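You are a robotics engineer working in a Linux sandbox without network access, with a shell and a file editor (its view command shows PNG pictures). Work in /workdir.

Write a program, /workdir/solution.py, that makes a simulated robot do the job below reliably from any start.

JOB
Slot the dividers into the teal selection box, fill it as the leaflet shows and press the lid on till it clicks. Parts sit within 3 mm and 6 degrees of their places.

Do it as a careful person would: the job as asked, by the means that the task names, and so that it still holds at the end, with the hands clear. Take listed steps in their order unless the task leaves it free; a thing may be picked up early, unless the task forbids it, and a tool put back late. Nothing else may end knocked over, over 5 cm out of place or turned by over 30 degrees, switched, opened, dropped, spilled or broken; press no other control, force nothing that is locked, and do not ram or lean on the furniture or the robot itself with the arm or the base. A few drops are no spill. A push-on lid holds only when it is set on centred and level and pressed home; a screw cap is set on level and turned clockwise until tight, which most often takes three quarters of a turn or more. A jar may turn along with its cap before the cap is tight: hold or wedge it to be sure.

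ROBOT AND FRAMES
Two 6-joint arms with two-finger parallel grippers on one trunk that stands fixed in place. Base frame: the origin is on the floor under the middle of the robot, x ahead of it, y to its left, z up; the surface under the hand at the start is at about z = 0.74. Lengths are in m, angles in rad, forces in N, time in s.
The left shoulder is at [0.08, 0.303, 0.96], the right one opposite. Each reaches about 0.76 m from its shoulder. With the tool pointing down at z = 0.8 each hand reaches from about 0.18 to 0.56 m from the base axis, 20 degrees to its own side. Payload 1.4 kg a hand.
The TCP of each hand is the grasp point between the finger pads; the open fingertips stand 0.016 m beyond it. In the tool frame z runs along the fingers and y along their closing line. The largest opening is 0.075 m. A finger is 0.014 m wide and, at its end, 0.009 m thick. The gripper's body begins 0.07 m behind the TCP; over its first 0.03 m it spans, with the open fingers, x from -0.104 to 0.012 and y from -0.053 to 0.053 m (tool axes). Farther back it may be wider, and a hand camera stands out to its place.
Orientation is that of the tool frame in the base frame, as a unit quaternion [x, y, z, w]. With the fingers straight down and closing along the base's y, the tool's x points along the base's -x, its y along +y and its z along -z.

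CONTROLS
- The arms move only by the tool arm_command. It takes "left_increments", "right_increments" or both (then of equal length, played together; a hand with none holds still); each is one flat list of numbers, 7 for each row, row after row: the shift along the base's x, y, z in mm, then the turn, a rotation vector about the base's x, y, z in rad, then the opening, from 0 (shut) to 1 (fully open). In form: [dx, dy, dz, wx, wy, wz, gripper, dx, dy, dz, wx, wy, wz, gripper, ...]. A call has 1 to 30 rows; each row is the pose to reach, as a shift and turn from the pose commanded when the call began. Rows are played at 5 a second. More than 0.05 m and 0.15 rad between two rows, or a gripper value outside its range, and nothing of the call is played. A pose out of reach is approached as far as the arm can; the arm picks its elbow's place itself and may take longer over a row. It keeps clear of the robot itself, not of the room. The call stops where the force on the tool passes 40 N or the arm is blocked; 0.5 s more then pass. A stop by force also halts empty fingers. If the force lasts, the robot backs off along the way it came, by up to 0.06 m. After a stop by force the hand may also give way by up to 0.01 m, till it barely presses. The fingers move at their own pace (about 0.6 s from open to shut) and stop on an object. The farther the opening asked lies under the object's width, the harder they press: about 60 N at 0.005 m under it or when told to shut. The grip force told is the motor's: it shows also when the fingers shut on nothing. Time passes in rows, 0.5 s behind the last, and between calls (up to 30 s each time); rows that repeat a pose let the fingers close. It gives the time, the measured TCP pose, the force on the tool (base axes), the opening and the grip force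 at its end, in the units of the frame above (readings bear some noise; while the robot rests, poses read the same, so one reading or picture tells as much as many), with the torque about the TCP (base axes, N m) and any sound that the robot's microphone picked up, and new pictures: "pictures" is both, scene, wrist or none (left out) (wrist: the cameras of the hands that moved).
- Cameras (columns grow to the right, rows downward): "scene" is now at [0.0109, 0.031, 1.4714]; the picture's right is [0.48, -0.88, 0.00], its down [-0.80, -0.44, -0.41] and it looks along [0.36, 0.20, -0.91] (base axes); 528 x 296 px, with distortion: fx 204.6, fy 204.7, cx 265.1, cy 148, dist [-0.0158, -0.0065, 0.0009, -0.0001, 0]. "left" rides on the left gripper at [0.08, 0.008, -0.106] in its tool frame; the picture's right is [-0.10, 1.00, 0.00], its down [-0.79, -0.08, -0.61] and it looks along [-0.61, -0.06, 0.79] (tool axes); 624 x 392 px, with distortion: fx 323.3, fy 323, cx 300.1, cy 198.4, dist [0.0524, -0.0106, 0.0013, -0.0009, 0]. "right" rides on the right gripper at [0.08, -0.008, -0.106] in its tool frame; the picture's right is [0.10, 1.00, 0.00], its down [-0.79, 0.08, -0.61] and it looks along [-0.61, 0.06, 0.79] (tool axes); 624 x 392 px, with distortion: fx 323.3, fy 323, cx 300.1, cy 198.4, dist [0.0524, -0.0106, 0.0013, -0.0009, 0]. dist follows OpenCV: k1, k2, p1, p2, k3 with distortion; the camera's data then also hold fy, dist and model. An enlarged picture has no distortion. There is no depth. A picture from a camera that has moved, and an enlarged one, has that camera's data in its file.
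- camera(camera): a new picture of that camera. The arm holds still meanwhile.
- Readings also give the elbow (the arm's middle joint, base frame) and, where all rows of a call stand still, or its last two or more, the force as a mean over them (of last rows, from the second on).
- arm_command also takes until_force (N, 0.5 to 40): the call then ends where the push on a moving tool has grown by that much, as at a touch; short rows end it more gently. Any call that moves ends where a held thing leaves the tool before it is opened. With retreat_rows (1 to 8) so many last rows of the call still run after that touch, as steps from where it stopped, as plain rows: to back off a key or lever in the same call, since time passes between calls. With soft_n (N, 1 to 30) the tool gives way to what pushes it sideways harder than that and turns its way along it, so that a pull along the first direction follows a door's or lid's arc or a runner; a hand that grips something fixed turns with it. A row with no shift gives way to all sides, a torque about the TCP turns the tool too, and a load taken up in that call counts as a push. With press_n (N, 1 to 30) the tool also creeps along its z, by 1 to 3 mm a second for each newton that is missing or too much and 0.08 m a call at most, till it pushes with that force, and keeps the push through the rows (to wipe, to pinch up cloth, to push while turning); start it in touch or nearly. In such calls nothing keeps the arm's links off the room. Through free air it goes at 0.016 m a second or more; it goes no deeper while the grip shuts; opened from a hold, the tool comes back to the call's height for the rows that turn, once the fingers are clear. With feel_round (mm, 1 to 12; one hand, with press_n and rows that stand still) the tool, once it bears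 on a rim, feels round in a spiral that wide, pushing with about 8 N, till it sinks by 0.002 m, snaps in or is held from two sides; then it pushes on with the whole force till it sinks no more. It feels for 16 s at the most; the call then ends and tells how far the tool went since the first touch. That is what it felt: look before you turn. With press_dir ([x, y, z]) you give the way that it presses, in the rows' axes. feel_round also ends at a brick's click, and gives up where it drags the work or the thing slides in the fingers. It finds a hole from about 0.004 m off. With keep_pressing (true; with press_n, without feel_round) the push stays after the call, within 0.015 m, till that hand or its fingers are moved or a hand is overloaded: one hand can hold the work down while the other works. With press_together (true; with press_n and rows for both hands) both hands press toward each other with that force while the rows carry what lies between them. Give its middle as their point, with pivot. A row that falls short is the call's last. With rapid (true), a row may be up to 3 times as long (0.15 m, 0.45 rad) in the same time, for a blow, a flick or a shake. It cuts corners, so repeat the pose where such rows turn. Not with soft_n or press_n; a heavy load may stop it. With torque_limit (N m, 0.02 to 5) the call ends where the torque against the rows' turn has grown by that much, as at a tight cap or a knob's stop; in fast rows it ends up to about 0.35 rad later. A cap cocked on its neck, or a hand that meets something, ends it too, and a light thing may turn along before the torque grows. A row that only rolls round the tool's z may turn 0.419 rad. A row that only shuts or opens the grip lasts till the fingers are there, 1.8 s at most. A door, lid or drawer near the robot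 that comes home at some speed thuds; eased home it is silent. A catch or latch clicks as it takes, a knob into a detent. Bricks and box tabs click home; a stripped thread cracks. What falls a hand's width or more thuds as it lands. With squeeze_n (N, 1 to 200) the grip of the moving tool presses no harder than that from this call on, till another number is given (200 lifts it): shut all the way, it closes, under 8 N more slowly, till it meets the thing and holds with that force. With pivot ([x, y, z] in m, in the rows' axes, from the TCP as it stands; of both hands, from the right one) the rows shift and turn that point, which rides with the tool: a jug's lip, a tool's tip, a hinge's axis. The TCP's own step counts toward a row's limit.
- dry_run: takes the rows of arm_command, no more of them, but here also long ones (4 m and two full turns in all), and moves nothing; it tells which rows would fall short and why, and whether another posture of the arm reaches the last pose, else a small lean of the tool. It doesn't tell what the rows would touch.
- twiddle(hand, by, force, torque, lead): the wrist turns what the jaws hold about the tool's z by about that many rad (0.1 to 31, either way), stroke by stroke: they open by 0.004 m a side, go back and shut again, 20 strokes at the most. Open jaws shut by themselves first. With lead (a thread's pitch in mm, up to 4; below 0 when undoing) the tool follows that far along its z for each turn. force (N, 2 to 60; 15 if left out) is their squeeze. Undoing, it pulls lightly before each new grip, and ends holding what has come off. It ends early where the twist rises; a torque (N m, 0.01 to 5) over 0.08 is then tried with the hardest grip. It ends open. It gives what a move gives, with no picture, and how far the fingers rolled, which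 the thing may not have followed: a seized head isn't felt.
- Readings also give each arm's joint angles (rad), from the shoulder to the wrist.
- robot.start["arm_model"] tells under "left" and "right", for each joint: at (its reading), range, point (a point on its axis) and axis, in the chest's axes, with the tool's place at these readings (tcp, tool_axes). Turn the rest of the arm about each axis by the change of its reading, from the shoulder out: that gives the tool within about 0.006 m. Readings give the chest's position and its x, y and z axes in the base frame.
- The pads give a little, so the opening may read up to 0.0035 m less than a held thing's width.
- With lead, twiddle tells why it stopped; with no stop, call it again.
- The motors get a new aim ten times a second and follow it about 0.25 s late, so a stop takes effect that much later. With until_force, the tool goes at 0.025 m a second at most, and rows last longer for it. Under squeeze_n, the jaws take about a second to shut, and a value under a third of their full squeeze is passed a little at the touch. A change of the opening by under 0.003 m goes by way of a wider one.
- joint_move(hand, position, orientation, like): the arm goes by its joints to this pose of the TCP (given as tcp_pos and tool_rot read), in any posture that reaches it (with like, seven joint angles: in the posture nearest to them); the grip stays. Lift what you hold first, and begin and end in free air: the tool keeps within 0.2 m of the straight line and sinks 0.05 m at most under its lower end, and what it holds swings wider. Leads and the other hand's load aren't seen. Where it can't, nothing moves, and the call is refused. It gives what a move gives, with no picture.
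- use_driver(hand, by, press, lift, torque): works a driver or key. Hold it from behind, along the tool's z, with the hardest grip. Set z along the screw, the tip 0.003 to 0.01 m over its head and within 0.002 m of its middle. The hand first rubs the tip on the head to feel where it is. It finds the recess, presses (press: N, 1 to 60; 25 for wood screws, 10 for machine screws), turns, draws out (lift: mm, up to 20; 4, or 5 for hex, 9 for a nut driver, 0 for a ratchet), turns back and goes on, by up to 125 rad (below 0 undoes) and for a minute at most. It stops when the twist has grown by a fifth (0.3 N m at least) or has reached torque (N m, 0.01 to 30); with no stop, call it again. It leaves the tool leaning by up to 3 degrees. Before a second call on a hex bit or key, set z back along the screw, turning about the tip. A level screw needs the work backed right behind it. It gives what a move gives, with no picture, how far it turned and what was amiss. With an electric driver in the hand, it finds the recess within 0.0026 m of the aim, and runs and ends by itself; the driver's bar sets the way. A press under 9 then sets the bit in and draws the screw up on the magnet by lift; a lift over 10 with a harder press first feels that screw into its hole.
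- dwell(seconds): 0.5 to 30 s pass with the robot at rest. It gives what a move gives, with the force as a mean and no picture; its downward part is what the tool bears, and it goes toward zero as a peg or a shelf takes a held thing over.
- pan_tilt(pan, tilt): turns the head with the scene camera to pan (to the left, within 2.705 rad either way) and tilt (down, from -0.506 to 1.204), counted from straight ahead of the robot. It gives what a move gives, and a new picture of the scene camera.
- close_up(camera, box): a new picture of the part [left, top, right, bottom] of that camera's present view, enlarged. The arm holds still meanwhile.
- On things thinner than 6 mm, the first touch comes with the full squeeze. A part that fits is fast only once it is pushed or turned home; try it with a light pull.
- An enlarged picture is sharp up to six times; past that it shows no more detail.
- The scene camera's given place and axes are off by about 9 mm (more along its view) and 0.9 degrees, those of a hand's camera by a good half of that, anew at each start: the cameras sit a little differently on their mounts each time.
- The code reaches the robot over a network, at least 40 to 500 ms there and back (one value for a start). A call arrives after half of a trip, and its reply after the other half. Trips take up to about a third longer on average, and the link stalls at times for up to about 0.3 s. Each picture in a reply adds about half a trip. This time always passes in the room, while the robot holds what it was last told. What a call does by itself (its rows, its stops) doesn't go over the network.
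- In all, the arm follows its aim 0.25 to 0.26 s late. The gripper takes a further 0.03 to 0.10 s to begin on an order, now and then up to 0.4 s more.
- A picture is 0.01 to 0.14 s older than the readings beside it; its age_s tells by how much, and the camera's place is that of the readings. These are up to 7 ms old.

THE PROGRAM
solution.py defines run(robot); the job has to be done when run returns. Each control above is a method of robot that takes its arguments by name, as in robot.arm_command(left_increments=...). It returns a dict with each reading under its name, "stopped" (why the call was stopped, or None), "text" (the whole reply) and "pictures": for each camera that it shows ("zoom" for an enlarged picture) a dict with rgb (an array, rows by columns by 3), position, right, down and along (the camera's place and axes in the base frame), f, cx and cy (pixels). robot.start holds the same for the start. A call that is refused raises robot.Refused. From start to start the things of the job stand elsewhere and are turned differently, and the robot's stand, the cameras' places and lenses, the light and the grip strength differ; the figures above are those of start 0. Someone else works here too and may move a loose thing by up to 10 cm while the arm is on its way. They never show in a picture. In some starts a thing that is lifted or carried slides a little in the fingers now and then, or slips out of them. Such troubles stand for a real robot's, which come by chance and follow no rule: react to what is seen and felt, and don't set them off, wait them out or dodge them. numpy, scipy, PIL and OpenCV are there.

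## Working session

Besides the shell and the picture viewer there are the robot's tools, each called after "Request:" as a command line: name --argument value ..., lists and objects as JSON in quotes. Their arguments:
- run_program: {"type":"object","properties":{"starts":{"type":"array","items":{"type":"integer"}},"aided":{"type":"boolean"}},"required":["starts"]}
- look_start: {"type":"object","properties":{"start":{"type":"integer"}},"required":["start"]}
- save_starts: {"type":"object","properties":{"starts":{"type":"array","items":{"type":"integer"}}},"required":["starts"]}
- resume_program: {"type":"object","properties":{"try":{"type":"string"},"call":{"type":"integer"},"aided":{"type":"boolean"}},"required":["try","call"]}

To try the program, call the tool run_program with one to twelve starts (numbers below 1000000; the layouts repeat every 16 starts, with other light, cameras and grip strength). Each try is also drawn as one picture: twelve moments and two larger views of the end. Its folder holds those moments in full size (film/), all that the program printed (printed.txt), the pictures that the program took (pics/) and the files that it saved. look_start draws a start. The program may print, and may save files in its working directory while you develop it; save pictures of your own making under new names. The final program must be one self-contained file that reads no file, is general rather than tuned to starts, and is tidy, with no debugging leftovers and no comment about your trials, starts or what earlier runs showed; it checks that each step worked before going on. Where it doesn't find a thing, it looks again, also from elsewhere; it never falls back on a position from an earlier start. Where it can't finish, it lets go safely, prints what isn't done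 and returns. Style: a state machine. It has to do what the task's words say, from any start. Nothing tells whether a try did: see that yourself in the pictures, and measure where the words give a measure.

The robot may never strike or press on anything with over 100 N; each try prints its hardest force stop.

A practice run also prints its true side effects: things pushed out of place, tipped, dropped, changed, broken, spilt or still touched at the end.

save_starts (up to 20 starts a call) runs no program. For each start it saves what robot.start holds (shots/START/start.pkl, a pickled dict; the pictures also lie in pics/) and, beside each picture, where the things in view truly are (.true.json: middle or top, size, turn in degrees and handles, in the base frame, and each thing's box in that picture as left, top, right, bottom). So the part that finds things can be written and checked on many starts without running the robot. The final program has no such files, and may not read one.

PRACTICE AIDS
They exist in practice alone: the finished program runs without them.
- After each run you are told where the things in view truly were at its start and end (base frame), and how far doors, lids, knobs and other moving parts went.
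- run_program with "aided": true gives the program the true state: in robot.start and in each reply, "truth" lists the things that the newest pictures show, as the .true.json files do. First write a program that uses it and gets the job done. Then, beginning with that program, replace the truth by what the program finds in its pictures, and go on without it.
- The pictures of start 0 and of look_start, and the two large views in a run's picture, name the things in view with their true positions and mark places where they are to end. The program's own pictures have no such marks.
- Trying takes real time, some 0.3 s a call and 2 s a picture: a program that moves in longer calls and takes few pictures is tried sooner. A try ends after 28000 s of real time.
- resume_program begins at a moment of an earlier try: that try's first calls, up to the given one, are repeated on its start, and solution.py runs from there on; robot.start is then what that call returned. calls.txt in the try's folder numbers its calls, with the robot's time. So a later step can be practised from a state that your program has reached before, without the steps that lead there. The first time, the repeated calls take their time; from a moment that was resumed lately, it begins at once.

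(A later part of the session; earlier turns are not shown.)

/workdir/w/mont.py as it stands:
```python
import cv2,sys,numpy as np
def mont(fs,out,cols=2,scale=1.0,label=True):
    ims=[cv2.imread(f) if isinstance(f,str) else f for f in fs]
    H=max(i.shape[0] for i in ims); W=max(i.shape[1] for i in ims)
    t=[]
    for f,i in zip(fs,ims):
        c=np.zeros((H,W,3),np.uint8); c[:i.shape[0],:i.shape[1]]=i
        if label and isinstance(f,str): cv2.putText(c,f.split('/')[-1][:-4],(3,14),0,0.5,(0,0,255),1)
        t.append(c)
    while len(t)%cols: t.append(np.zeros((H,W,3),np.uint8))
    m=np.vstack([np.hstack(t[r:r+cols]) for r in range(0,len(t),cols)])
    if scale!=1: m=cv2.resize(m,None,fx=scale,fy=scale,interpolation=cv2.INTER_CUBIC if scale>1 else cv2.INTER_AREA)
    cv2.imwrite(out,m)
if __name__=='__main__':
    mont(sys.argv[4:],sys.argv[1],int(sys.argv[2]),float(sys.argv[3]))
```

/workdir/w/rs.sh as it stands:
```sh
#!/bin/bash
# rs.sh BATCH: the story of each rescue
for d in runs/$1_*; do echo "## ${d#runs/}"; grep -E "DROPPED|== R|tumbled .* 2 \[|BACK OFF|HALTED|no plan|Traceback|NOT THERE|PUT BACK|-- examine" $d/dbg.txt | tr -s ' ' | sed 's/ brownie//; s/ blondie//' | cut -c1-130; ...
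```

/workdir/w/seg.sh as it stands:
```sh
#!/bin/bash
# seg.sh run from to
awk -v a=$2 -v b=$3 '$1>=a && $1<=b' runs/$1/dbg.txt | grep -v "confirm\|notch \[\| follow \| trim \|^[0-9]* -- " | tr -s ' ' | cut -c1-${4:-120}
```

Request:
run_program --starts '[200,201,202,207,208,209,210,211]'

```text
start 200: the program ran to its end; ended at 1225 s after 718 calls; force stops 0; side effects: none; picture: runs/059_start200/film.png
truly, at the start (base frame, m): cream divider middle [0.209, -0.256, 0.759], turned -89.0 degrees; cream divider middle [0.242, -0.255, 0.759], turned -89.0 degrees; cream divider middle [0.275, -0.255, 0.759], turned -89.0 degrees; cream divider middle [0.308, -0.254, 0.759], turned -89.0 degrees; raspberry brownie middle [0.325, 0.152, 0.759], turned -92.0 degrees; toffee brownie middle [0.349, 0.277, 0.759], turned 94.0 degrees; toffee brownie middle [0.413, 0.287, 0.759], turned -94.0 degrees; toffee brownie middle [0.504, 0.29, 0.759], turned 147.0 degrees; toffee brownie middle [0.483, 0.21, 0.759], turned -92.0 degrees; pistachio blondie middle [0.308, 0.219, 0.759], turned 3.0 degrees; pistachio blondie middle [0.407, 0.216, 0.759], turned -94.0 degrees; pistachio blondie middle [0.409, 0.131, 0.759], turned 13.0 degrees; pistachio blondie middle [0.477, 0.139, 0.759], turned -92.0 degrees; clear lid middle [0.461, -0.258, 0.756], turned -86.0 degrees; teal selection box middle [0.29, -0.015, 0.765], turned -90.0 degrees; divider rack middle [0.258, -0.255, 0.748], turned -89.0 degrees
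truly, at the end (base frame, m): cream divider middle [0.262, -0.015, 0.761], turned -90.0 degrees; cream divider middle [0.316, -0.015, 0.761], turned -90.0 degrees; cream divider middle [0.289, 0.011, 0.761], turned 0.0 degrees; cream divider middle [0.289, -0.041, 0.761], turned 0.0 degrees; raspberry brownie middle [0.289, -0.015, 0.765], turned 180.0 degrees; toffee brownie middle [0.289, 0.038, 0.765], turned 90.0 degrees; toffee brownie middle [0.341, -0.015, 0.765], turned 0.0 degrees; toffee brownie middle [0.236, -0.016, 0.765], turned 180.0 degrees; toffee brownie middle [0.288, -0.066, 0.765], turned 180.0 degrees; pistachio blondie middle [0.237, -0.067, 0.765], turned 0.0 degrees; pistachio blondie middle [0.237, 0.038, 0.765], turned -90.0 degrees; pistachio blondie middle [0.341, 0.037, 0.765], turned 0.0 degrees; pistachio blondie middle [0.341, -0.067, 0.765], turned -90.0 degrees; clear lid middle [0.289, -0.015, 0.793], turned -90.0 degrees; orange tip cover middle [0.309, 0.51, 0.761], turned -90.0 degrees; green tip cover middle [0.372, 0.51, 0.761], turned -90.0 degrees
The box is filled and its lid is on.

start 201: the program ran to its end; ended at 2963 s after 1518 calls; force stops 0; side effects: none; picture: runs/059_start201/film.png
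truly, at the start (base frame, m): 
truly, at the end (base frame, m): cream divider middle [0.418, -0.014, 0.761], turned -90.0 degrees; cream divider middle [0.365, -0.014, 0.761], turned -90.0 degrees; cream divider middle [0.391, 0.012, 0.761], turned -180.0 degrees; cream divider middle [0.391, -0.041, 0.761], turned 180.0 degrees; raspberry brownie middle [0.391, -0.013, 0.765], turned -90.0 degrees; toffee brownie middle [0.334, -0.014, 0.765], turned -91.0 degrees; toffee brownie middle [0.444, -0.014, 0.765], turned -90.0 degrees; toffee brownie middle [0.39, 0.037, 0.765], turned -90.0 degrees; toffee brownie middle [0.39, -0.067, 0.765], turned -180.0 degrees; pistachio blondie middle [0.442, 0.037, 0.765], turned -90.0 degrees; pistachio blondie middle [0.339, -0.064, 0.805], turned 0.0 degrees; pistachio blondie middle [0.443, -0.065, 0.765], turned -180.0 degrees; pistachio blondie middle [0.335, -0.059, 0.77], turned -133.0 degrees; clear lid middle [0.545, -0.271, 0.756], turned -107.0 degrees; pink tip cover middle [0.346, 0.51, 0.761], turned -90.0 degrees; orange tip cover middle [0.409, 0.51, 0.761], turned -90.0 degrees
Not done: 1 x pistachio blondie, 1 x lid

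start 202: the program ran to its end; ended at 1331 s after 800 calls; force stops 0; side effects: none; picture: runs/059_start202/film.png
truly, at the start (base frame, m): cream divider middle [0.29, -0.237, 0.759], turned -94.0 degrees; cream divider middle [0.323, -0.239, 0.759], turned -94.0 degrees; cream divider middle [0.356, -0.241, 0.759], turned -94.0 degrees; cream divider middle [0.389, -0.244, 0.759], turned -94.0 degrees; raspberry brownie middle [0.391, 0.245, 0.759], turned -73.0 degrees; toffee brownie middle [0.322, 0.392, 0.759], turned -74.0 degrees; toffee brownie middle [0.394, 0.418, 0.759], turned -69.0 degrees; toffee brownie middle [0.483, 0.446, 0.759], turned 51.0 degrees; toffee brownie middle [0.497, 0.372, 0.759], turned -58.0 degrees; pistachio blondie middle [0.346, 0.325, 0.759], turned -74.0 degrees; pistachio blondie middle [0.418, 0.351, 0.759], turned -69.0 degrees; pistachio blondie middle [0.442, 0.284, 0.759], turned -72.0 degrees; pistachio blondie middle [0.513, 0.309, 0.759], turned -67.0 degrees; clear lid middle [0.515, -0.195, 0.756], turned -89.0 degrees; teal selection box middle [0.39, 0.035, 0.765], turned -90.0 degrees; pink tip cover middle [0.346, 0.56, 0.761], turned -90.0 degrees
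truly, at the end (base frame, m): cream divider middle [0.364, 0.036, 0.761], turned -90.0 degrees; cream divider middle [0.417, 0.036, 0.761], turned -90.0 degrees; cream divider middle [0.39, 0.009, 0.761], turned -180.0 degrees; cream divider middle [0.39, 0.063, 0.761], turned -180.0 degrees; raspberry brownie middle [0.389, 0.036, 0.765], turned -90.0 degrees; toffee brownie middle [0.389, -0.016, 0.765], turned 90.0 degrees; toffee brownie middle [0.442, 0.035, 0.765], turned -90.0 degrees; toffee brownie middle [0.391, 0.088, 0.765], turned 0.0 degrees; toffee brownie middle [0.339, 0.037, 0.765], turned 90.0 degrees; pistachio blondie middle [0.338, -0.015, 0.765], turned 0.0 degrees; pistachio blondie middle [0.443, 0.088, 0.765], turned -90.0 degrees; pistachio blondie middle [0.443, -0.016, 0.765], turned -90.0 degrees; pistachio blondie middle [0.338, 0.089, 0.765], turned -180.0 degrees; clear lid middle [0.39, 0.036, 0.793], turned -90.0 degrees; pink tip cover middle [0.346, 0.56, 0.761], turned -90.0 degrees; orange tip cover middle [0.409, 0.56, 0.761], turned -90.0 degrees
The box is filled and its lid is on.

start 207: the program ran to its end; ended at 1284 s after 763 calls; force stops 0; side effects: none; picture: runs/059_start207/film.png
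truly, at the start (base frame, m): 
truly, at the end (base frame, m): cream divider middle [0.418, 0.085, 0.761], turned -90.0 degrees; cream divider middle [0.365, 0.085, 0.761], turned -90.0 degrees; cream divider middle [0.391, 0.111, 0.761], turned 0.0 degrees; cream divider middle [0.391, 0.058, 0.761], turned 180.0 degrees; raspberry brownie middle [0.392, 0.085, 0.765], turned -90.0 degrees; toffee brownie middle [0.391, 0.033, 0.765], turned 0.0 degrees; toffee brownie middle [0.443, 0.084, 0.765], turned -90.0 degrees; toffee brownie middle [0.391, 0.136, 0.765], turned -90.0 degrees; toffee brownie middle [0.339, 0.084, 0.765], turned 90.0 degrees; pistachio blondie middle [0.339, 0.032, 0.765], turned -90.0 degrees; pistachio blondie middle [0.442, 0.137, 0.765], turned -90.0 degrees; pistachio blondie middle [0.443, 0.032, 0.765], turned -90.0 degrees; pistachio blondie middle [0.339, 0.137, 0.765], turned -90.0 degrees; clear lid middle [0.526, -0.116, 0.756], turned 166.0 degrees; pink tip cover middle [0.346, 0.61, 0.761], turned -90.0 degrees; orange tip cover middle [0.409, 0.61, 0.761], turned -90.0 degrees
Not done: 1 x lid

start 208: the program ran to its end; ended at 1203 s after 718 calls; force stops 0; side effects: none; picture: runs/059_start208/film.png
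truly, at the start (base frame, m): 
truly, at the end (base frame, m): cream divider middle [0.262, 0.086, 0.761], turned -90.0 degrees; cream divider middle [0.315, 0.086, 0.761], turned -90.0 degrees; cream divider middle [0.289, 0.06, 0.761], turned -180.0 degrees; cream divider middle [0.289, 0.112, 0.761], turned 180.0 degrees; raspberry brownie middle [0.289, 0.086, 0.765], turned 0.0 degrees; toffee brownie middle [0.237, 0.085, 0.765], turned -90.0 degrees; toffee brownie middle [0.288, 0.138, 0.765], turned 0.0 degrees; toffee brownie middle [0.34, 0.086, 0.765], turned -90.0 degrees; toffee brownie middle [0.288, 0.035, 0.765], turned -90.0 degrees; pistachio blondie middle [0.34, 0.138, 0.765], turned -90.0 degrees; pistachio blondie middle [0.236, 0.138, 0.765], turned 179.0 degrees; pistachio blondie middle [0.34, 0.034, 0.765], turned -90.0 degrees; pistachio blondie middle [0.237, 0.034, 0.765], turned -90.0 degrees; clear lid middle [0.289, 0.084, 0.797], turned -179.0 degrees; orange tip cover middle [0.309, 0.61, 0.761], turned -90.0 degrees; green tip cover middle [0.372, 0.61, 0.761], turned -90.0 degrees
The box is filled and its lid is on.

start 209: the program ran to its end; ended at 682 s after 377 calls; force stops 0; side effects: none; picture: runs/059_start209/film.png
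truly, at the start (base frame, m): cream divider middle [0.285, -0.28, 0.759], turned -89.0 degrees; cream divider middle [0.318, -0.279, 0.759], turned -89.0 degrees; cream divider middle [0.351, -0.279, 0.759], turned -89.0 degrees; cream divider middle [0.384, -0.278, 0.759], turned -89.0 degrees; raspberry brownie middle [0.369, 0.183, 0.759], turned -102.0 degrees; toffee brownie middle [0.407, 0.32, 0.759], turned -109.0 degrees; toffee brownie middle [0.474, 0.29, 0.759], turned -138.0 degrees; toffee brownie middle [0.553, 0.28, 0.759], turned -107.0 degrees; toffee brownie middle [0.535, 0.212, 0.759], turned -102.0 degrees; pistachio blondie middle [0.388, 0.252, 0.759], turned -109.0 degrees; pistachio blondie middle [0.461, 0.232, 0.759], turned -104.0 degrees; pistachio blondie middle [0.443, 0.163, 0.759], turned -107.0 degrees; pistachio blondie middle [0.516, 0.143, 0.759], turned -102.0 degrees; clear lid middle [0.52, -0.245, 0.756], turned -165.0 degrees; pink tip cover middle [0.346, 0.51, 0.761], turned -90.0 degrees; white screw ring middle [0.346, 0.57, 0.753], turned -90.0 degrees
truly, at the end (base frame, m): cream divider middle [0.362, -0.016, 0.761], turned -90.0 degrees; cream divider middle [0.415, -0.016, 0.761], turned -90.0 degrees; cream divider middle [0.389, -0.043, 0.761], turned 0.0 degrees; cream divider middle [0.389, 0.011, 0.761], turned 0.0 degrees; raspberry brownie middle [0.387, -0.025, 0.778], turned 0.0 degrees; toffee brownie middle [0.407, 0.32, 0.759], turned -109.0 degrees; toffee brownie middle [0.474, 0.29, 0.759], turned -138.0 degrees; toffee brownie middle [0.553, 0.28, 0.759], turned -107.0 degrees; toffee brownie middle [0.535, 0.212, 0.759], turned -102.0 degrees; pistachio blondie middle [0.388, 0.252, 0.759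], turned -109.0 degrees; pistachio blondie middle [0.461, 0.232, 0.759], turned -104.0 degrees; pistachio blondie middle [0.443, 0.163, 0.759], turned -107.0 degrees; pistachio blondie middle [0.516, 0.143, 0.759], turned -102.0 degrees; clear lid middle [0.52, -0.245, 0.756], turned -165.0 degrees; pink tip cover middle [0.346, 0.51, 0.761], turned -90.0 degrees; orange tip cover middle [0.409, 0.51, 0.761], turned -90.0 degrees
Not done: 1 x raspberry brownie, 4 x toffee brownie, 4 x pistachio blondie, 1 x lid

start 210: the program ran to its end; ended at 1738 s after 1064 calls; force stops 0; side effects: none; picture: runs/059_start210/film.png
truly, at the start (base frame, m): cream divider middle [0.233, -0.203, 0.759], turned -77.0 degrees; cream divider middle [0.266, -0.195, 0.759], turned -77.0 degrees; cream divider middle [0.298, -0.188, 0.759], turned -77.0 degrees; cream divider middle [0.33, -0.18, 0.759], turned -77.0 degrees; raspberry brownie middle [0.301, 0.283, 0.759], turned 165.0 degrees; toffee brownie middle [0.344, 0.434, 0.759], turned -114.0 degrees; toffee brownie middle [0.415, 0.408, 0.759], turned -109.0 degrees; toffee brownie middle [0.487, 0.381, 0.759], turned -112.0 degrees; toffee brownie middle [0.462, 0.315, 0.759], turned -107.0 degrees; pistachio blondie middle [0.307, 0.356, 0.759], turned -74.0 degrees; pistachio blondie middle [0.396, 0.353, 0.759], turned 171.0 degrees; pistachio blondie middle [0.366, 0.274, 0.759], turned -112.0 degrees; pistachio blondie middle [0.438, 0.248, 0.759], turned -107.0 degrees; clear lid middle [0.463, -0.215, 0.756], turned 5.0 degrees; pink tip cover middle [0.296, 0.56, 0.761], turned -90.0 degrees; teal selection box middle [0.34, 0.035, 0.765], turned -90.0 degrees
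truly, at the end (base frame, m): cream divider middle [0.313, 0.036, 0.761], turned 90.0 degrees; cream divider middle [0.366, 0.036, 0.761], turned -90.0 degrees; cream divider middle [0.339, 0.01, 0.761], turned 0.0 degrees; cream divider middle [0.34, 0.062, 0.761], turned 0.0 degrees; raspberry brownie middle [0.339, 0.035, 0.765], turned -180.0 degrees; toffee brownie middle [0.391, 0.035, 0.765], turned -90.0 degrees; toffee brownie middle [0.287, 0.036, 0.765], turned 180.0 degrees; toffee brownie middle [0.339, 0.088, 0.765], turned 90.0 degrees; toffee brownie middle [0.339, -0.017, 0.765], turned 0.0 degrees; pistachio blondie middle [0.288, 0.089, 0.765], turned -90.0 degrees; pistachio blondie middle [0.39, 0.087, 0.765], turned -180.0 degrees; pistachio blondie middle [0.287, -0.016, 0.765], turned 0.0 degrees; pistachio blondie middle [0.392, -0.015, 0.765], turned -90.0 degrees; clear lid middle [0.339, 0.036, 0.793], turned 0.0 degrees; pink tip cover middle [0.296, 0.56, 0.761], turned -90.0 degrees; orange tip cover middle [0.359, 0.56, 0.761], turned -90.0 degrees
The box is filled and its lid is on.

start 211: the program ran to its end; ended at 1251 s after 800 calls; force stops 0; side effects: none; picture: runs/059_start211/film.png
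truly, at the start (base frame, m): 
truly, at the end (base frame, m): cream divider middle [0.313, -0.014, 0.761], turned -90.0 degrees; cream divider middle [0.366, -0.014, 0.761], turned -90.0 degrees; cream divider middle [0.339, -0.041, 0.761], turned 0.0 degrees; cream divider middle [0.339, 0.012, 0.761], turned 0.0 degrees; raspberry brownie middle [0.339, -0.014, 0.765], turned 90.0 degrees; toffee brownie middle [0.338, -0.066, 0.765], turned 90.0 degrees; toffee brownie middle [0.287, -0.014, 0.765], turned 180.0 degrees; toffee brownie middle [0.39, -0.014, 0.765], turned -90.0 degrees; toffee brownie middle [0.339, 0.039, 0.765], turned -90.0 degrees; pistachio blondie middle [0.391, -0.065, 0.765], turned 0.0 degrees; pistachio blondie middle [0.287, -0.066, 0.765], turned -90.0 degrees; pistachio blondie middle [0.39, 0.038, 0.765], turned -180.0 degrees; pistachio blondie middle [0.286, 0.038, 0.765], turned 0.0 degrees; clear lid middle [0.339, -0.014, 0.793], turned -90.0 degrees; pink tip cover middle [0.296, 0.51, 0.761], turned -90.0 degrees; orange tip cover middle [0.359, 0.51, 0.761], turned -90.0 degrees
The box is filled and its lid is on.
```

```bash
cd /workdir; for r in 207 208; do echo "#### $r"; n=$(grep -m1 "== 13\|no plan for lid" runs/059_start$r/dbg.txt | cut -d' ' -f1); w/seg.sh 059_start$r $((n-12)) 2000 150 | grep -v "tumbled .* 1 \[\|clasp" | head -70; done
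```

```text
#### 207
657 held still share 0.96 of 0.96 w 38.9 f 2.2
657 box left [ 1.1 -0.9 1. -2.8 -1. 0.2] share 0.96 n 65 s 2.7
657 align [-0.9 0.8 -4. 5.2 6.6 -3. ]
659 box left [-0.5 -0.1 -0.5 0.5 1.6 0.1] share 1.00 n 49 s 0.6
659 held still share 0.96 of 0.96 w 38.9 f 1.9
659 lowered [ 0.4 -0.3 0.2 5.7 4. -5.3] [0.1 0.5 3.6]
664 box left [ 1.1 -0.3 0.4 -0.9 -1.4 1.2] share 0.99 n 95 s 1.0
664 placed pistach [-52.3 52.3] world [ 1.4 -0.2] -0.4 deg share 1.00
667 head box [ 0.6 -0.5 0.7 1. -0.9 0.9] share 1.00
667 placed raspber [0. 0.] world [1.8 0.4] 0.2 deg share 0.83
667 placed toffee [ 0. -52.3] world [1.5 0.6] -0.0 deg share 0.54
667 placed toffee [52.3 0. ] world [-0.7 -0.3] -0.1 deg share 1.00
667 placed toffee [-52.3 0. ] world [-0.1 -0.8] 0.0 deg share 0.56
667 placed toffee [ 0. 52.3] world [-0.7 -0.4] -0.3 deg share 0.82
667 placed pistach [ 52.3 -52.3] world [ 0.6 -0.7] 0.2 deg share 1.00
667 placed pistach [-52.3 -52.3] world [ 0.2 -0.4] 0.0 deg share 1.00
667 placed pistach [52.3 52.3] world [-0.1 0.7] 0.1 deg share 1.00
667 placed pistach [-52.3 52.3] world [ 0.9 -0.1] -0.2 deg share 1.00
667 == 13 lid right [ 527.7 -101. 773.3] yaw 77>91 pitch 0.4
669 askew knob [ 523.9 -106.2 772.7 270.7 -33.2 -5. ] share 1.00 n 32
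669 square lid -19.6 deg, 21.2
669 found [('lid', [524, -106, 773])]
669 scout: gone
669 == 13 lid right [ 523.9 -106.2 772.7] yaw 70>91 pitch 0.4
671 askew knob [ 513.3 -145. 790.6 303.7 -172.1 -3.1] share 0.47 n 15
671 found []
673 aim [ 2.3 0.6 -2.8 0.1 -2.5 -0.6] share 0.44 s 0.9
673 BACK OFF
675 no plan for lid 0
686 square lid -13.4 deg, 342.9
686 found [('lid', [528, -101, 773])]
686 survey ['lid']
686 == 13 lid right [ 527.7 -101. 773.3] yaw 77>91 pitch 0.4
688 askew knob [ 524.3 -106.5 772.3 264.4 -34.6 -5.2] share 1.00 n 32
688 square lid -19.6 deg, 13.3
688 found [('lid', [524, -106, 772])]
688 scout: gone
688 == 13 lid right [ 524.3 -106.5 772.3] yaw 70>91 pitch 0.4
690 askew knob [ 514.1 -144.7 790.1 308.5 -133.1 3.2] share 0.47 n 15
690 found []
692 aim [ 3.3 1.3 -1.9 8.3 7.3 -0.1] share 0.56 s 1.0
692 miss [ 0.8 -4.5 0.5 3.7 -6.6 -4.3]
696 last look [-0.2 -1. -0.4 -0.2 0.2 0. ] share 0.22
696 BACK OFF
698 == 13 lid right [ 524.5 -104.2 772. ] yaw 70>91 pitch 0.4
701 askew knob [ 517.3 -143.8 792.4 300.6 -129.5 3.1] share 0.47 n 15
701 found []
703 aim [ 1.6 0.1 -1.5 0.6 8.8 -0.1] share 0.50 s 0.7
703 BACK OFF
705 no plan for lid 0
705 no plan for lid 0
716 square lid -13.4 deg, 282.7
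716 found [('lid', [528, -101, 773])]
716 survey ['lid']
716 == 13 lid right [ 527.7 -100.9 773.2] yaw 77>91 pitch 0.4
718 askew knob [ 524.7 -108.2 773.2 268.7 -36.4 -5.5] share 1.00 n 32
718 square lid -17.5 deg, 13.7
718 found [('lid', [525, -108, 773])]
718 scout: gone
718 == 13 lid right [ 524.7 -108.2 773.2] yaw 72>91 pitch 0.4
720 askew knob [ 519. -150.7 792.8 292.6 138.6 -1.2] share 0.47 n 15
720 found []
722 aim [ 3.4 1.8 -1.7 9.7 6.7 0.1] share 0.53 s 1.2
722 BACK OFF
724 no plan for lid 0
729 askew knob [322.3 207.6 814.2 318.5 119.4 -6. ] share 0.44 n 14
729 askew knob [ 393. 204.5 808. 315.7 -298. 2.7] share 0.47 n 15
729 askew knob [ 453.7 135.1 782.8 255.2 -344.1 -13.5] share 0.53 n 17
729 found []
731 askew knob [ 453.4 80.9 780. 260.3 -303.2 -6.6] share 0.50 n 16
#### 208
675 box left [-0.8 -0.4 -0.2 -0.4 1.3 -2.6] share 0.99 n 87 s 0.9
675 placed pistach [-52.3 52.3] world [-0.2 -0.2] -0.5 deg share 1.00
678 head box [-0.6 1. -0.1 -0. 0.8 -0.1] share 1.00
678 placed raspber [0. 0.] world [0.5 0. ] 0.2 deg share 0.78
678 placed toffee [ 0. -52.3] world [-1. 1.2] 0.1 deg share 0.97
678 placed toffee [52.3 0. ] world [-1.6 0. ] -0.0 deg share 1.00
678 placed toffee [-52.3 0. ] world [ 2.1 -1.3] 0.1 deg share 0.75
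678 REVISIT
681 box left [-0.1 0.1 0.4 -0.3 0.8 -0.5] share 1.00 n 66 s 0.8
681 placed toffee [-52.3 0. ] world [ 0.1 -1.2] 0.1 deg share 0.94
684 head box [-0.6 0.9 -0.1 0. 0.8 -0.1] share 1.00
684 placed toffee [ 0. 52.3] world [-1.1 -0.1] -0.4 deg share 0.85
684 placed pistach [ 52.3 -52.3] world [-1. 0.2] -0.0 deg share 1.00
684 placed pistach [-52.3 -52.3] world [0.6 0.4] 0.0 deg share 1.00
684 placed pistach [52.3 52.3] world [-0.4 0.4] -0.2 deg share 1.00
684 placed pistach [-52.3 52.3] world [0. 0.2] -0.5 deg share 1.00
684 == 13 lid right [ 415. -199. 773.4] yaw -97>180 pitch 0.0
686 square lid -6.2 deg, 117.6
686 found [('lid', [413, -202, 772])]
688 aim [ 0.3 0.3 0.1 4.5 -6.3 -0.1] share 1.00 s 0.2
688 miss [-0.8 1.2 -1. 10.6 2.8 3.6]
691 last look [-0.2 -0.7 0.2 -0.2 0.2 0. ] share 1.00
693 grasp off [-0. -0. -0. 4.4 0.4 0.3] width 26.5 33.7
695 seek held [ 0. -0. -0.2 -2.1 -0.4 0. ] share 1.00 n 22 w 26.5
695 square lid -0.5 deg, 125.2
698 seek held [ 0.1 0. 0. 0.5 -0.4 -0. ] share 1.00 n 22 w 26.5
700 seek held [ 0.1 0. -0.3 1. -0.8 0. ] share 1.00 n 20 w 25.9
700 box right [-1.1 -0.1 -0.6 -1. 2.1 -0.2] share 0.53 n 38 s 0.9
700 align [ 0.6 -0.2 -0.6 -0.4 -3.4 -1.7]
702 seek held [-0. -0. 0. -0.1 -0.2 -0. ] share 1.00 n 20 w 25.9
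702 box right [-1.2 -1.4 3.1 -1.7 1.6 -1.3] share 0.59 n 42 s 4.4
702 lid near [ 1.2 -0.8 6.2 -1.5 -2.8 1. ]
703 lid trimmed [-0.2 -0.3 6.4 2.2 2.2 -1.1]
705 pressed [ 0.6 -0.4 -2.5 -1.5 -5. 3. ] False
711 box right [ 0.6 0.4 -0.3 1.9 0.4 -2. ] share 0.84 n 64 s 1.1
711 placed lid [0. 0.] world [0.3 0.1] -0.0 deg share 1.00
714 head box [-0.8 0.9 -0.1 0.2 0.3 0.8] share 0.88
714 placed lid [0. 0.] world [ 1.4 -1.9] -0.0 deg share 0.97
714 REVISIT
717 box right [ 1.1 0.2 0. 1.9 -0.6 -2.1] share 0.93 n 74 s 1.3
717 placed lid [0. 0.] world [ 0.3 -0.2] 0.0 deg share 1.00
```

```bash
cd /workdir; w/rs.sh 059 | cut -c1-125
```

```text
## 059_start200
177 BACK OFF
179 no plan for raspberry 0
204 DROPPED raspberry [0.3 0.1 0.8]
257 DROPPED toffee [ 0.3 -0.1 0.8]
283 tumbled toffee 2 [287. -62.6 779.1] tilt 76 merit 4.1
283 == R toffee ('left', 'cost 2.7 lying -1.31 pitch 0.4>-0.5 yaw -1.0>-2.7 tilt -0.41 depth -18 pick 1.6 roll -0.45')
355 DROPPED toffee [0.4 0.2 0.8]
381 tumbled toffee 2 [395. 282.6 765.5] tilt 83 merit 3.4
381 == R toffee ('left', 'cost 1.1 lying 1.44 pitch -0.4>0.7 yaw 0.4>0.4 tilt 0.34 depth 0 pick 0.0 roll 0.00')
452 HALTED in grasp stopped in row 9 (left hand): the held thing left the tool; the commanded pose is now the measured one
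484 HALTED in carry stopped in row 6 (left hand): the held thing left the tool; the commanded pose is now the measured one
## 059_start201
218 DROPPED toffee [0.5 0.1 0.8]
244 tumbled toffee 2 [453.6 26.4 764.5] tilt 86 merit 1.9
244 == R toffee ('left', 'cost 8.1 lying 1.50 pitch 0.1>0.0 yaw -1.6>1.6 tilt 1.60 depth -14 pick 5.1 roll -0.03')
289 tumbled toffee 2 [522. 251. 760.9] tilt 88 merit 4.2
289 == R toffee ('left', 'cost 0.8 lying -1.53 pitch 0.7>-0.6 yaw -1.6>-2.4 tilt -0.23 depth 0 pick 0.3 roll 0.00')
443 DROPPED toffee [0.4 0.1 0.8]
469 tumbled toffee 2 [421.4 128.3 754.1] tilt 179 merit 4.8
469 == R toffee ('left', 'cost 4.3 lying 3.13 pitch 0.6>-0.6 yaw -0.1>-1.6 tilt -1.95 depth 0 pick 0.3 roll -0.02')
508 tumbled toffee 2 [352.6 248.5 758.6] tilt 89 merit 4.5
508 == R toffee ('left', 'cost 1.0 lying -1.55 pitch 0.6>-0.6 yaw -1.6>-2.4 tilt -0.35 depth 0 pick 0.1 roll 0.02')
603 DROPPED pistachio [0.5 0.1 0.8]
628 tumbled pistach 2 [493.4 111.5 761. ] tilt 18 merit 3.6
628 == R pistachio ('left', 'cost 0.3 lying -0.31 pitch 0.1>-0.2 yaw 0.6>0.0 tilt -0.01 depth 0 pick 0.3 roll -0.01')
665 HALTED in grasp stopped in row 9 (left hand): the held thing left the tool; the commanded pose is now the measured one
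731 DROPPED pistachio [ 0.4 -0.1 0.8]
756 tumbled pistach 2 [351.7 -62.6 768.2] tilt 90 merit 2.2
756 == R pistachio ('right', 'cost 6.1 lying 1.57 pitch -0.4>0.7 yaw 1.7>0.8 tilt 0.47 depth -15 pick 3.9 roll -0.01')
773 BACK OFF
798 tumbled pistach 2 [348.8 -66.4 768.4] tilt 98 merit 1.9
798 == R pistachio ('left', 'cost 6.1 lying -1.70 pitch 0.0>-0.1 yaw -1.5>0.0 tilt -1.60 depth -14 pick 3.0 roll 0.00')
812 BACK OFF
837 tumbled pistach 2 [351.3 -47.7 750.7] tilt 66 merit 1.6
837 == R pistachio ('left', 'cost 12.0 lying -1.16 pitch 0.2>-0.6 yaw -1.6>-2.4 tilt -0.36 depth -18 pick 11.1 roll -0.00')
854 BACK OFF
879 tumbled pistach 2 [348.2 -61.7 767.5] tilt 90 merit 1.9
879 == R pistachio ('left', 'cost 6.5 lying -1.56 pitch 0.0>0.0 yaw -1.6>0.0 tilt -1.56 depth -14 pick 3.5 roll 0.02')
893 BACK OFF
918 tumbled pistach 2 [348. -62.1 768.2] tilt 90 merit 1.9
918 == R pistachio ('right', 'cost 5.8 lying 1.57 pitch -0.4>0.7 yaw 1.6>0.8 tilt 0.47 depth -15 pick 3.7 roll 0.00')
934 BACK OFF
959 tumbled pistach 2 [348.5 -61.8 767.7] tilt 90 merit 1.7
959 == R pistachio ('left', 'cost 6.4 lying -1.57 pitch 0.0>0.0 yaw -1.6>0.0 tilt -1.57 depth -14 pick 3.4 roll 0.02')
972 BACK OFF
997 tumbled pistach 2 [348.7 -61.5 766.8] tilt 90 merit 2.0
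997 == R pistachio ('left', 'cost 7.0 lying -1.57 pitch 0.0>0.0 yaw -1.6>0.0 tilt -1.57 depth -14 pick 4.0 roll 0.03')
1010 BACK OFF
1035 tumbled pistach 2 [353. -57.7 765.7] tilt 77 merit 1.6
1035 == R pistachio ('right', 'cost 8.6 lying 1.33 pitch -0.4>0.7 yaw 1.6>0.8 tilt 0.23 depth -18 pick 7.4 roll -0.22')
1049 BACK OFF
1074 tumbled pistach 2 [348.7 -61.5 767.3] tilt 89 merit 2.0
1074 == R pistachio ('right', 'cost 6.7 lying 1.56 pitch -0.4>0.7 yaw 1.6>0.8 tilt 0.46 depth -15 pick 4.6 roll -0.03')
1087 BACK OFF
1091 HALTED in survey out of reach
1096 HALTED in survey out of reach
1101 HALTED in survey out of reach
1126 tumbled pistach 2 [350.7 -64.7 765.9] tilt 94 merit 2.2
1126 == R pistachio ('left', 'cost 8.1 lying -1.64 pitch 0.0>-0.1 yaw -1.6>0.0 tilt -1.54 depth -14 pick 5.0 roll 0.06')
1139 BACK OFF
1164 tumbled pistach 2 [349.6 -61.9 767.8] tilt 90 merit 2.0
1164 == R pistachio ('left', 'cost 7.0 lying -1.57 pitch 0.0>0.0 yaw -1.6>0.0 tilt -1.57 depth -14 pick 4.0 roll 0.07')
1179 BACK OFF
1204 tumbled pistach 2 [348.7 -61.1 767.2] tilt 90 merit 1.9
1204 == R pistachio ('left', 'cost 6.6 lying -1.57 pitch 0.0>0.0 yaw -1.6>0.0 tilt -1.57 depth -14 pick 3.6 roll 0.01')
1220 BACK OFF
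1286 -- examine
1290 tumbled pistach 2 [354.3 -64.3 804.3] tilt 0 merit 2.9
1290 == R pistachio ('left', 'cost 0.0 lying 0.00 pitch 0.2>0.2 yaw -1.5>0.0 tilt 0.00 depth 0 pick 0.0 roll -0.00')
1441 no plan for pistachio 0
1457 no plan for pistachio 0
1465 no plan for pistachio 0
1481 no plan for pistachio 0
1494 no plan for pistachio 0
1503 no plan for pistachio 0
1516 no plan for pistachio 0
## 059_start202
236 DROPPED toffee [ 0.4 -0. 0.8]
262 tumbled toffee 2 [385.3 -25.1 779.7] tilt 83 merit 4.2
262 == R toffee ('left', 'cost 8.7 lying -1.41 pitch 0.5>-0.6 yaw -0.9>1.6 tilt -0.31 depth -18 pick 7.9 roll -0.69')
278 BACK OFF
303 tumbled toffee 2 [381.2 -28.1 780.5] tilt 66 merit 4.3
303 == R toffee ('left', 'cost 1.9 lying -1.10 pitch 0.2>-0.6 yaw -0.7>1.6 tilt -0.30 depth -9 pick 1.1 roll -0.40')
427 DROPPED toffee [0.5 0.3 0.8]
453 tumbled toffee 2 [492.2 214.9 754.6] tilt 178 merit 4.8
453 == R toffee ('left', 'cost 4.2 lying -3.13 pitch 0.6>-0.6 yaw -0.9>1.6 tilt -1.93 depth 0 pick 0.3 roll 0.03')
490 tumbled toffee 2 [386.8 421. 760.4] tilt 91 merit 3.5
490 == R toffee ('left', 'cost 1.0 lying -1.59 pitch 0.7>-0.6 yaw 1.6>1.6 tilt -0.29 depth 0 pick 0.3 roll 0.00')
622 DROPPED pistachio [0.3 0.2 0.8]
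676 DROPPED pistachio [0.5 0.3 0.8]
## 059_start207
218 DROPPED toffee [0.4 0.1 0.8]
244 tumbled toffee 2 [442.3 102.9 762.5] tilt 1 merit 3.5
244 == R toffee ('left', 'cost 0.9 lying 0.00 pitch 0.0>0.0 yaw -0.0>0.0 tilt 0.00 depth -9 pick 0.9 roll -0.02')
337 DROPPED toffee [0.5 0.4 0.8]
399 DROPPED toffee [0.5 0.4 0.8]
425 tumbled toffee 2 [500.7 462.5 759.4] tilt 89 merit 2.8
425 == R toffee ('left', 'cost 3.0 lying -1.55 pitch 0.0>0.0 yaw -1.8>1.2 tilt -1.55 depth 0 pick 0.0 roll 0.01')
467 tumbled toffee 2 [449.4 467.5 763.8] tilt 87 merit 3.4
467 == R toffee ('left', 'cost 0.6 lying -1.52 pitch 0.7>-0.6 yaw 1.2>1.6 tilt -0.22 depth 0 pick 0.2 roll -0.00')
599 DROPPED pistachio [0.5 0.3 0.8]
673 BACK OFF
675 no plan for lid 0
696 BACK OFF
703 BACK OFF
705 no plan for lid 0
705 no plan for lid 0
722 BACK OFF
724 no plan for lid 0
741 BACK OFF
743 no plan for lid 0
743 no plan for lid 0
758 BACK OFF
760 no plan for lid 0
## 059_start208
269 DROPPED toffee [0.4 0.4 0.8]
322 DROPPED toffee [0.2 0.1 0.8]
348 tumbled toffee 2 [239.1 101.4 791. ] tilt 17 merit 4.0
348 == R toffee ('left', 'cost 0.0 lying -0.30 pitch 0.1>-0.2 yaw -0.8>0.0 tilt 0.00 depth 0 pick 0.0 roll 0.01')
427 DROPPED toffee [0.3 0.3 0.8]
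453 tumbled toffee 2 [315.4 302.5 777.3] tilt 35 merit 3.8
453 == R toffee ('left', 'cost 0.2 lying -0.58 pitch 0.3>-0.3 yaw -1.7>0.0 tilt 0.02 depth 0 pick 0.2 roll 0.17')
630 DROPPED pistachio [0.2 0.2 0.8]
## 059_start209
145 BACK OFF
193 DROPPED raspberry [0.4 0. 0.8]
219 tumbled raspber 2 [397.8 -32.9 777.3] tilt 89 merit 4.3
219 == R raspberry ('right', 'cost 9.1 lying 1.56 pitch -0.6>0.6 yaw -1.6>0.8 tilt 0.36 depth -9 pick 8.2 roll -0.68')
234 BACK OFF
236 HALTED in back_off out of reach
261 tumbled raspber 2 [398.3 -32.1 776.6] tilt 89 merit 4.3
261 == R raspberry ('right', 'cost 8.1 lying -1.55 pitch 0.7>-0.6 yaw 1.5>3.1 tilt -0.25 depth -16 pick 7.4 roll 0.67')
263 HALTED in scout out of reach
288 tumbled raspber 2 [397.9 -32.6 777. ] tilt 89 merit 4.3
288 == R raspberry ('right', 'cost 7.9 lying -1.54 pitch 0.7>-0.6 yaw 1.5>3.1 tilt -0.24 depth -16 pick 7.2 roll 0.67')
290 HALTED in scout out of reach
315 tumbled raspber 2 [398.8 -32.3 777.1] tilt 89 merit 4.3
315 == R raspberry ('right', 'cost 7.8 lying -1.54 pitch 0.7>-0.6 yaw 1.5>3.1 tilt -0.24 depth -16 pick 7.2 roll 0.67')
318 HALTED in scout out of reach
343 tumbled raspber 2 [398.1 -32.7 776.8] tilt 89 merit 4.4
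343 == R raspberry ('right', 'cost 8.0 lying -1.55 pitch 0.7>-0.6 yaw 1.5>3.1 tilt -0.25 depth -16 pick 7.3 roll 0.67')
346 HALTED in scout out of reach
371 tumbled raspber 2 [398.4 -32.8 776.7] tilt 89 merit 4.4
371 == R raspberry ('right', 'cost 8.0 lying -1.54 pitch 0.7>-0.6 yaw 1.5>3.1 tilt -0.24 depth -16 pick 7.4 roll 0.67')
374 HALTED in scout out of reach
## 059_start210
237 DROPPED toffee [0.4 0.1 0.8]
263 tumbled toffee 2 [393.4 182.4 755.7] tilt 88 merit 3.6
263 == R toffee ('left', 'cost 1.1 lying -1.54 pitch 0.6>-0.6 yaw -1.7>-2.0 tilt -0.34 depth 0 pick 0.2 roll 0.01')
302 tumbled toffee 2 [285.1 278.1 757.9] tilt 10 merit 4.2
302 == R toffee ('left', 'cost 0.1 lying -0.18 pitch 0.1>-0.1 yaw -1.9>0.0 tilt 0.02 depth 0 pick 0.0 roll 0.02')
377 DROPPED toffee [0.4 0.2 0.8]
509 -- examine
513 tumbled toffee 2 [278.4 33.8 764.3] tilt 2 merit 3.2
549 no plan for toffee 0
569 tumbled toffee 2 [395.9 182.5 755.1] tilt 179 merit 4.4
569 == R toffee ('left', 'cost 4.2 lying -3.14 pitch 0.6>-0.6 yaw -1.9>-1.6 tilt -1.94 depth 0 pick 0.3 roll 0.02')
609 tumbled toffee 2 [286.1 277.8 765.9] tilt 102 merit 3.4
609 == R toffee ('left', 'cost 1.7 lying -1.78 pitch 0.7>-0.6 yaw -1.6>0.0 tilt -0.48 depth 0 pick 0.1 roll 0.00')
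656 HALTED in grasp stopped in row 9 (left hand): the held thing left the tool; the commanded pose is now the measured one
687 HALTED in carry stopped in row 14 (left hand): the held thing left the tool; the commanded pose is now the measured one
714 tumbled toffee 2 [384.8 223.3 773.5] tilt 41 merit 5.4
714 == R toffee ('left', 'cost 0.3 lying -0.69 pitch 0.3>-0.4 yaw -0.3>0.0 tilt 0.01 depth 0 pick 0.2 roll 0.19')
793 DROPPED pistachio [0.4 0.2 0.8]
819 tumbled pistach 2 [387.8 202.3 761.7] tilt 22 merit 4.0
819 == R pistachio ('left', 'cost 0.1 lying -0.38 pitch 0.2>-0.2 yaw 1.1>0.0 tilt 0.02 depth 0 pick 0.1 roll 0.04')
883 DROPPED pistachio [0.3 0.1 0.8]
909 tumbled pistach 2 [305.3 106.8 798.1] tilt 12 merit 3.1
909 == R pistachio ('left', 'cost 0.1 lying 0.21 pitch -0.1>0.1 yaw -1.4>0.0 tilt 0.01 depth 0 pick 0.0 roll 0.04')
## 059_start211
211 DROPPED toffee [0.3 0.3 0.8]
237 tumbled toffee 2 [305.8 329.1 759.4] tilt 88 merit 4.1
237 == R toffee ('left', 'cost 1.0 lying -1.53 pitch 0.7>-0.6 yaw 0.9>1.6 tilt -0.23 depth 0 pick 0.4 roll 0.02')
257 HALTED in turn_over stopped in row 10 (left hand): the held thing left the tool; the commanded pose is now the measured o
284 tumbled toffee 2 [308.4 328.7 758.8] tilt 88 merit 3.9
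284 == R toffee ('left', 'cost 1.0 lying -1.53 pitch 0.6>-0.6 yaw 0.9>1.6 tilt -0.33 depth 0 pick 0.1 roll 0.01')
392 DROPPED toffee [0.4 0.1 0.8]
418 tumbled toffee 2 [394.3 128.8 762.6] tilt 44 merit 4.8
418 == R toffee ('left', 'cost 0.3 lying -0.77 pitch 0.3>-0.5 yaw -2.1>1.6 tilt 0.03 depth 0 pick 0.2 roll 0.00')
532 DROPPED pistachio [0.3 0.2 0.8]
586 DROPPED pistachio [0.3 0. 0.8]
612 tumbled pistach 2 [289.5 59.1 784.5] tilt 71 merit 3.6
612 == R pistachio ('left', 'cost 3.4 lying -1.17 pitch 0.2>-0.6 yaw -0.4>1.2 tilt -0.37 depth -18 pick 2.4 roll -0.55')
```

```bash
cd /workdir; grep -H " pressed " runs/04[4-9]_*/dbg.txt runs/05*/dbg.txt | sed 's/runs\///; s/\/dbg.txt:/ /' | tr -s ' ' | awk '{print}' > /tmp/p.txt; grep -c True /tmp/p.txt; grep False /tmp/p.txt; grep True /tmp/p.txt | sed 's/.*\[ *//' | awk '{printf "%.0f\n",$3}' | sort -n | uniq -c | tr '\n' ';'; echo; awk '$1>=700 && $1<=712' runs/059_start208/dbg.txt | cut -c1-260; sed -n '704,707p' runs/059_start208/calls.txt | cut -c1-400; sed -n 1,40p s/y_dbg.py
```

```text
57
044_start201 536 pressed [ 14. 5.5 0.4 16. -77.3 -5.1] False
044_start201 557 pressed [ 19.9 10.1 2. 31.4 -103.2 -5.7] False
045_start212 586 pressed [ 2. 0.1 6.1 -8.1 -23.6 1.2] False
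045_start222 631 pressed [-1. -0.5 5.4 -4.8 14.8 -3.4] False
049_start245 439 pressed [ 5.2 -0.8 1.4 -6. -34.6 1.4] False
049_start245 456 pressed [ 4.2 -0.6 5.2 -1.9 -23.4 1.8] False
055_start252 541 pressed [-0.4 0.7 5. 7.1 3.5 0.2] False
055_start255 533 pressed [ 3.7 -1.4 6.4 -6.5 -30.6 2. ] False
055_start255 564 pressed [ 3.8 1. -2.1 -15.6 -15.6 12.7] False
055_start258 459 pressed [ 0.2 -0.1 4.9 18.3 -6.4 -2.7] False
056_start270 626 pressed [ 0.1 -1.3 -1.2 -13.1 6.7 -4.1] False
056_start270 642 pressed [-0.6 -1.3 -1.5 -8.5 4. -4.3] False
056_start270 660 pressed [ 0.5 -0.4 -1.4 -6.6 6.5 2.9] False
056_start270 698 pressed [-0.4 -0.7 -1.7 -7.3 -0.6 -4.6] False
056_start270 720 pressed [ 1.8 -0.1 -1.3 -5.9 1.4 6.3] False
056_start270 734 pressed [ 0.6 -0.7 -0.8 -6.5 -1.1 3.4] False
056_start270 780 pressed [ -0.3 -1.2 -1.4 -14.7 7.5 -1.7] False
056_start271 516 pressed [ 7.5 -4.4 5.1 -20.1 -48.5 4.2] False
056_start271 540 pressed [ 7.8 -1.2 4.9 -5.6 -36.4 1.9] False
056_start271 569 pressed [ 10.9 -3.8 5.9 -10.7 -56.8 -4.6] False
059_start200 685 pressed [ 0.2 0.4 5.9 0.6 -2.8 0.4] False
059_start208 705 pressed [ 0.6 -0.4 -2.5 -1.5 -5. 3. ] False
      5 -5;     26 -4;     19 -3;      7 -2;
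700 seek held [ 0.1  0.  -0.3  1.  -0.8  0. ] share 1.00 n 20 w 25.9
700 box right [-1.1 -0.1 -0.6 -1.   2.1 -0.2] share 0.53 n 38 s 0.9
700   align [ 0.6 -0.2 -0.6 -0.4 -3.4 -1.7]
700 -- press_lid
701 follow right [ 0.4 -2.2  2.9 -1.9 -0.2  0.1] leads [[-2, -31, -24, -22, -16, -15], [7, 24, 16, 27, 17, 14]]
702 seek held [-0.  -0.   0.  -0.1 -0.2 -0. ] share 1.00 n 20 w 25.9
702 box right [-1.2 -1.4  3.1 -1.7  1.6 -1.3] share 0.59 n 42 s 4.4
702 lid near [ 1.2 -0.8  6.2 -1.5 -2.8  1. ]
702 trim [-0.8 -1.2 -1. ]
703 follow right [-1.   0.   0.   1.4 -1.   1. ] leads [[-2, -31, -24, -22, -16, -15], [7, 24, 16, 26, 17, 14]]
703 trim [-0.3  0.2  1.1]
703 lid trimmed [-0.2 -0.3  6.4  2.2  2.2 -1.1]
704 follow right [-0.2 -0.2 -3.6  5.6  0.1 -0.2] leads [[-2, -31, -24, -22, -16, -15], [7, 24, 16, 26, 17, 14]]
705 pressed [ 0.6 -0.4 -2.5 -1.5 -5.   3. ] False
705 -- let_go
708 follow right [-1.8 13.2 -6.5  1.4  3.  -1.8] leads [[-2, -31, -24, -22, -16, -15], [7, 24, 16, 26, 17, 14]]
708 -- inspect
711 box right [ 0.6  0.4 -0.3  1.9  0.4 -2. ] share 0.84 n 64 s 1.1
711 placed lid [0. 0.] world [0.3 0.1] -0.0 deg share 1.00
711 -- choose
711 -- audit
712 follow right [ 0.4  6.   1.3 -3.3  2.   0.4] leads [[-2, -31, -24, -22, -16, -15], [7, 24, 16, 26, 17, 14]]
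704 1173.1 s arm_command
705 1175.9 s arm_command
706 1177.1 s joint_move
707 1178.6 s arm_command
import pickle, os, time
np.set_printoptions(precision=1, suppress=True, linewidth=200)
DBG = dict(level=0, n=0, draw=True, call=0, log=[])
def dbg(*a, lvl=1):
    s = ' '.join(str(x) for x in a)
    with open('dbg.txt', 'a') as f: f.write('%d %s\n' % (DBG['call'], s))
    if lvl <= DBG['level']: print(DBG['call'], s)
def dbg_reply(arm, r):
    extra = [l for l in r['text'].split('\n') if not l.startswith(('left_', 'right_', 'chest', 'head', 'clock', 'left joints', 'right joints', 'truth'))]
    if extra or r['stopped']: dbg('  !', r['stopped'], extra)
def dbg_fit(view, fit, model):
    if not DBG['draw']: return
    im = np.clip(view.rgb[..., ::-1], 0, 255).astype(np.uint8).copy()
    im[view.hidden > 0] = im[view.hidden > 0] * 0.8 + np.array([0, 0, 20])
    im = cv2.resize(im, None, fx=2, fy=2, interpolation=cv2.INTER_CUBIC)
    for e in model(inverse(fit.T)[:3, 3]):
        if not len(e.points): continue
        for p in view.project(apply(fit.T, e.points)):
            cv2.circle(im, tuple(np.round(p * 2 + 0.5).astype(int).tolist()), 1, (0, 0, 255), -1)
        P, h, a, n = trace(view, fit.T, e, 2)
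        m = np.abs(np.sum((view.project(apply(fit.T, P)) - h) * a, 1)) < 1
        for p in h[m]:
            cv2.circle(im, tuple(np.round(p * 2 + 0.5).astype(int).tolist()), 1, (0, 255, 0), -1)
    DBG['n'] += 1
    cv2.putText(im, 'share %.2f n %d' % (fit.share, fit.count), (5, 760), 0, 0.8, (0, 255, 255), 2)
    cv2.imwrite('fit%03d_%03d.jpg' % (DBG['call'], DBG['n']), im, [cv2.IMWRITE_JPEG_QUALITY, 80])
def dbg_keep(tag, **k):
    DBG['log'].append((DBG['call'], tag, pickle.loads(pickle.dumps(k))))
class Counted:
    def __init__(s, r): s._r = r; s.truth = {}
    def __getattr__(s, n):
        f = getattr(s._r, n)
        if not callable(f) or isinstance(f, type): return f
        def g(**k):
            DBG['call'] += 1
            r = f(**k)
            if 'left_finger_force' in r or 'right_finger_force' in r: s.last = r
            return r
        return g
def dbg_save():
```

```bash
cd /workdir; d=runs/059_start207; e=runs/059_start208; python3 w/mont.py /tmp/m.png 3 0.55 $(for c in 669 671 673 696; do ls $d/fit${c}_*.jpg | tail -1; done) $(ls $d/fit669_* | head -1) $(for c in 700 702 711 714; do ls $e/fit${c}_*.jpg | tail -1; done); ls $d/fit669_* | wc -l;  w/seg.sh 059_start207 0 42 140 | head -40
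```

```text
14
6 scene box [-1.6 -3.4 10. -6.6 -5.3 12.3] share 0.83
18 mount left [10.2 2.8 -8.2 9.2 -4.1 -7.7] share 1.00
18 cal left [ -4. -13.8 -1.5 -26.4 47.7 52.5] share 0.91 s 2.0
18 cal left [ 0.7 2.3 -1.8 -2.8 -1.7 2.1] share 0.82 s 1.3
18 cal left [-1.7 0.2 -0.1 3.9 4.2 1.8] share 0.87 s 1.1
18 cal left [ 0.2 -1. 0.8 -0.2 1. 1.4] share 0.98 s 0.8
18 cal left [-0.6 0.9 -0.6 1.2 -2.7 1. ] share 0.81 s 0.9
18 cal left [ 1.3 -0.7 0.7 -2.5 -6.4 1.2] share 0.86 s 1.0
31 mount right [ -7.7 3.8 1. 4.7 -10.1 -0.2] share 1.00
31 cal right [ 5.3 3.4 4.4 9.8 -44.7 57. ] share 0.84 s 1.8
31 cal right [-4. -2.5 -1.1 2.2 15.1 3.9] share 0.85 s 2.3
31 cal right [ 1.8 -1.2 0.3 -2.9 -0.8 -4.3] share 0.82 s 1.2
31 cal right [ 0.8 -0.2 0.3 -7.5 -3.9 -4.8] share 0.83 s 1.6
31 cal right [-1. -0.7 -0.9 5.3 6.2 2.4] share 0.85 s 1.7
31 cal right [ 1. -0.3 -1.5 -3.3 -4.3 0.4] share 0.93 s 1.4
40 found [('raspber', [428, 310, 773]), ('toffee ', [448, 470, 773]), ('toffee ', [377, 443, 773]), ('toffee ', [538, 507, 774]), ('toffee '
40 found [('notch-d', [375, -124, 771]), ('notch-d', [342, -123, 770]), ('notch-u', [308, -122, 771]), ('notch-u', [275, -123, 771])]
40 square lid -13.4 deg, 357.8
40 found [('lid', [528, -101, 773])]
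40 survey ['lid', 'notch-d', 'notch-d', 'notch-u', 'notch-u', 'raspber', 'toffee ', 'toffee ', 'toffee ', 'toffee ', 'pistach', 'pistach', '
40 == 0 notch-up divider left [ 275.5 -122.5 770.6] yaw -91>-89 pitch 0.2
42 found [('notch-u', [272, -122, 771]), ('notch-u', [304, -136, 770])]
```

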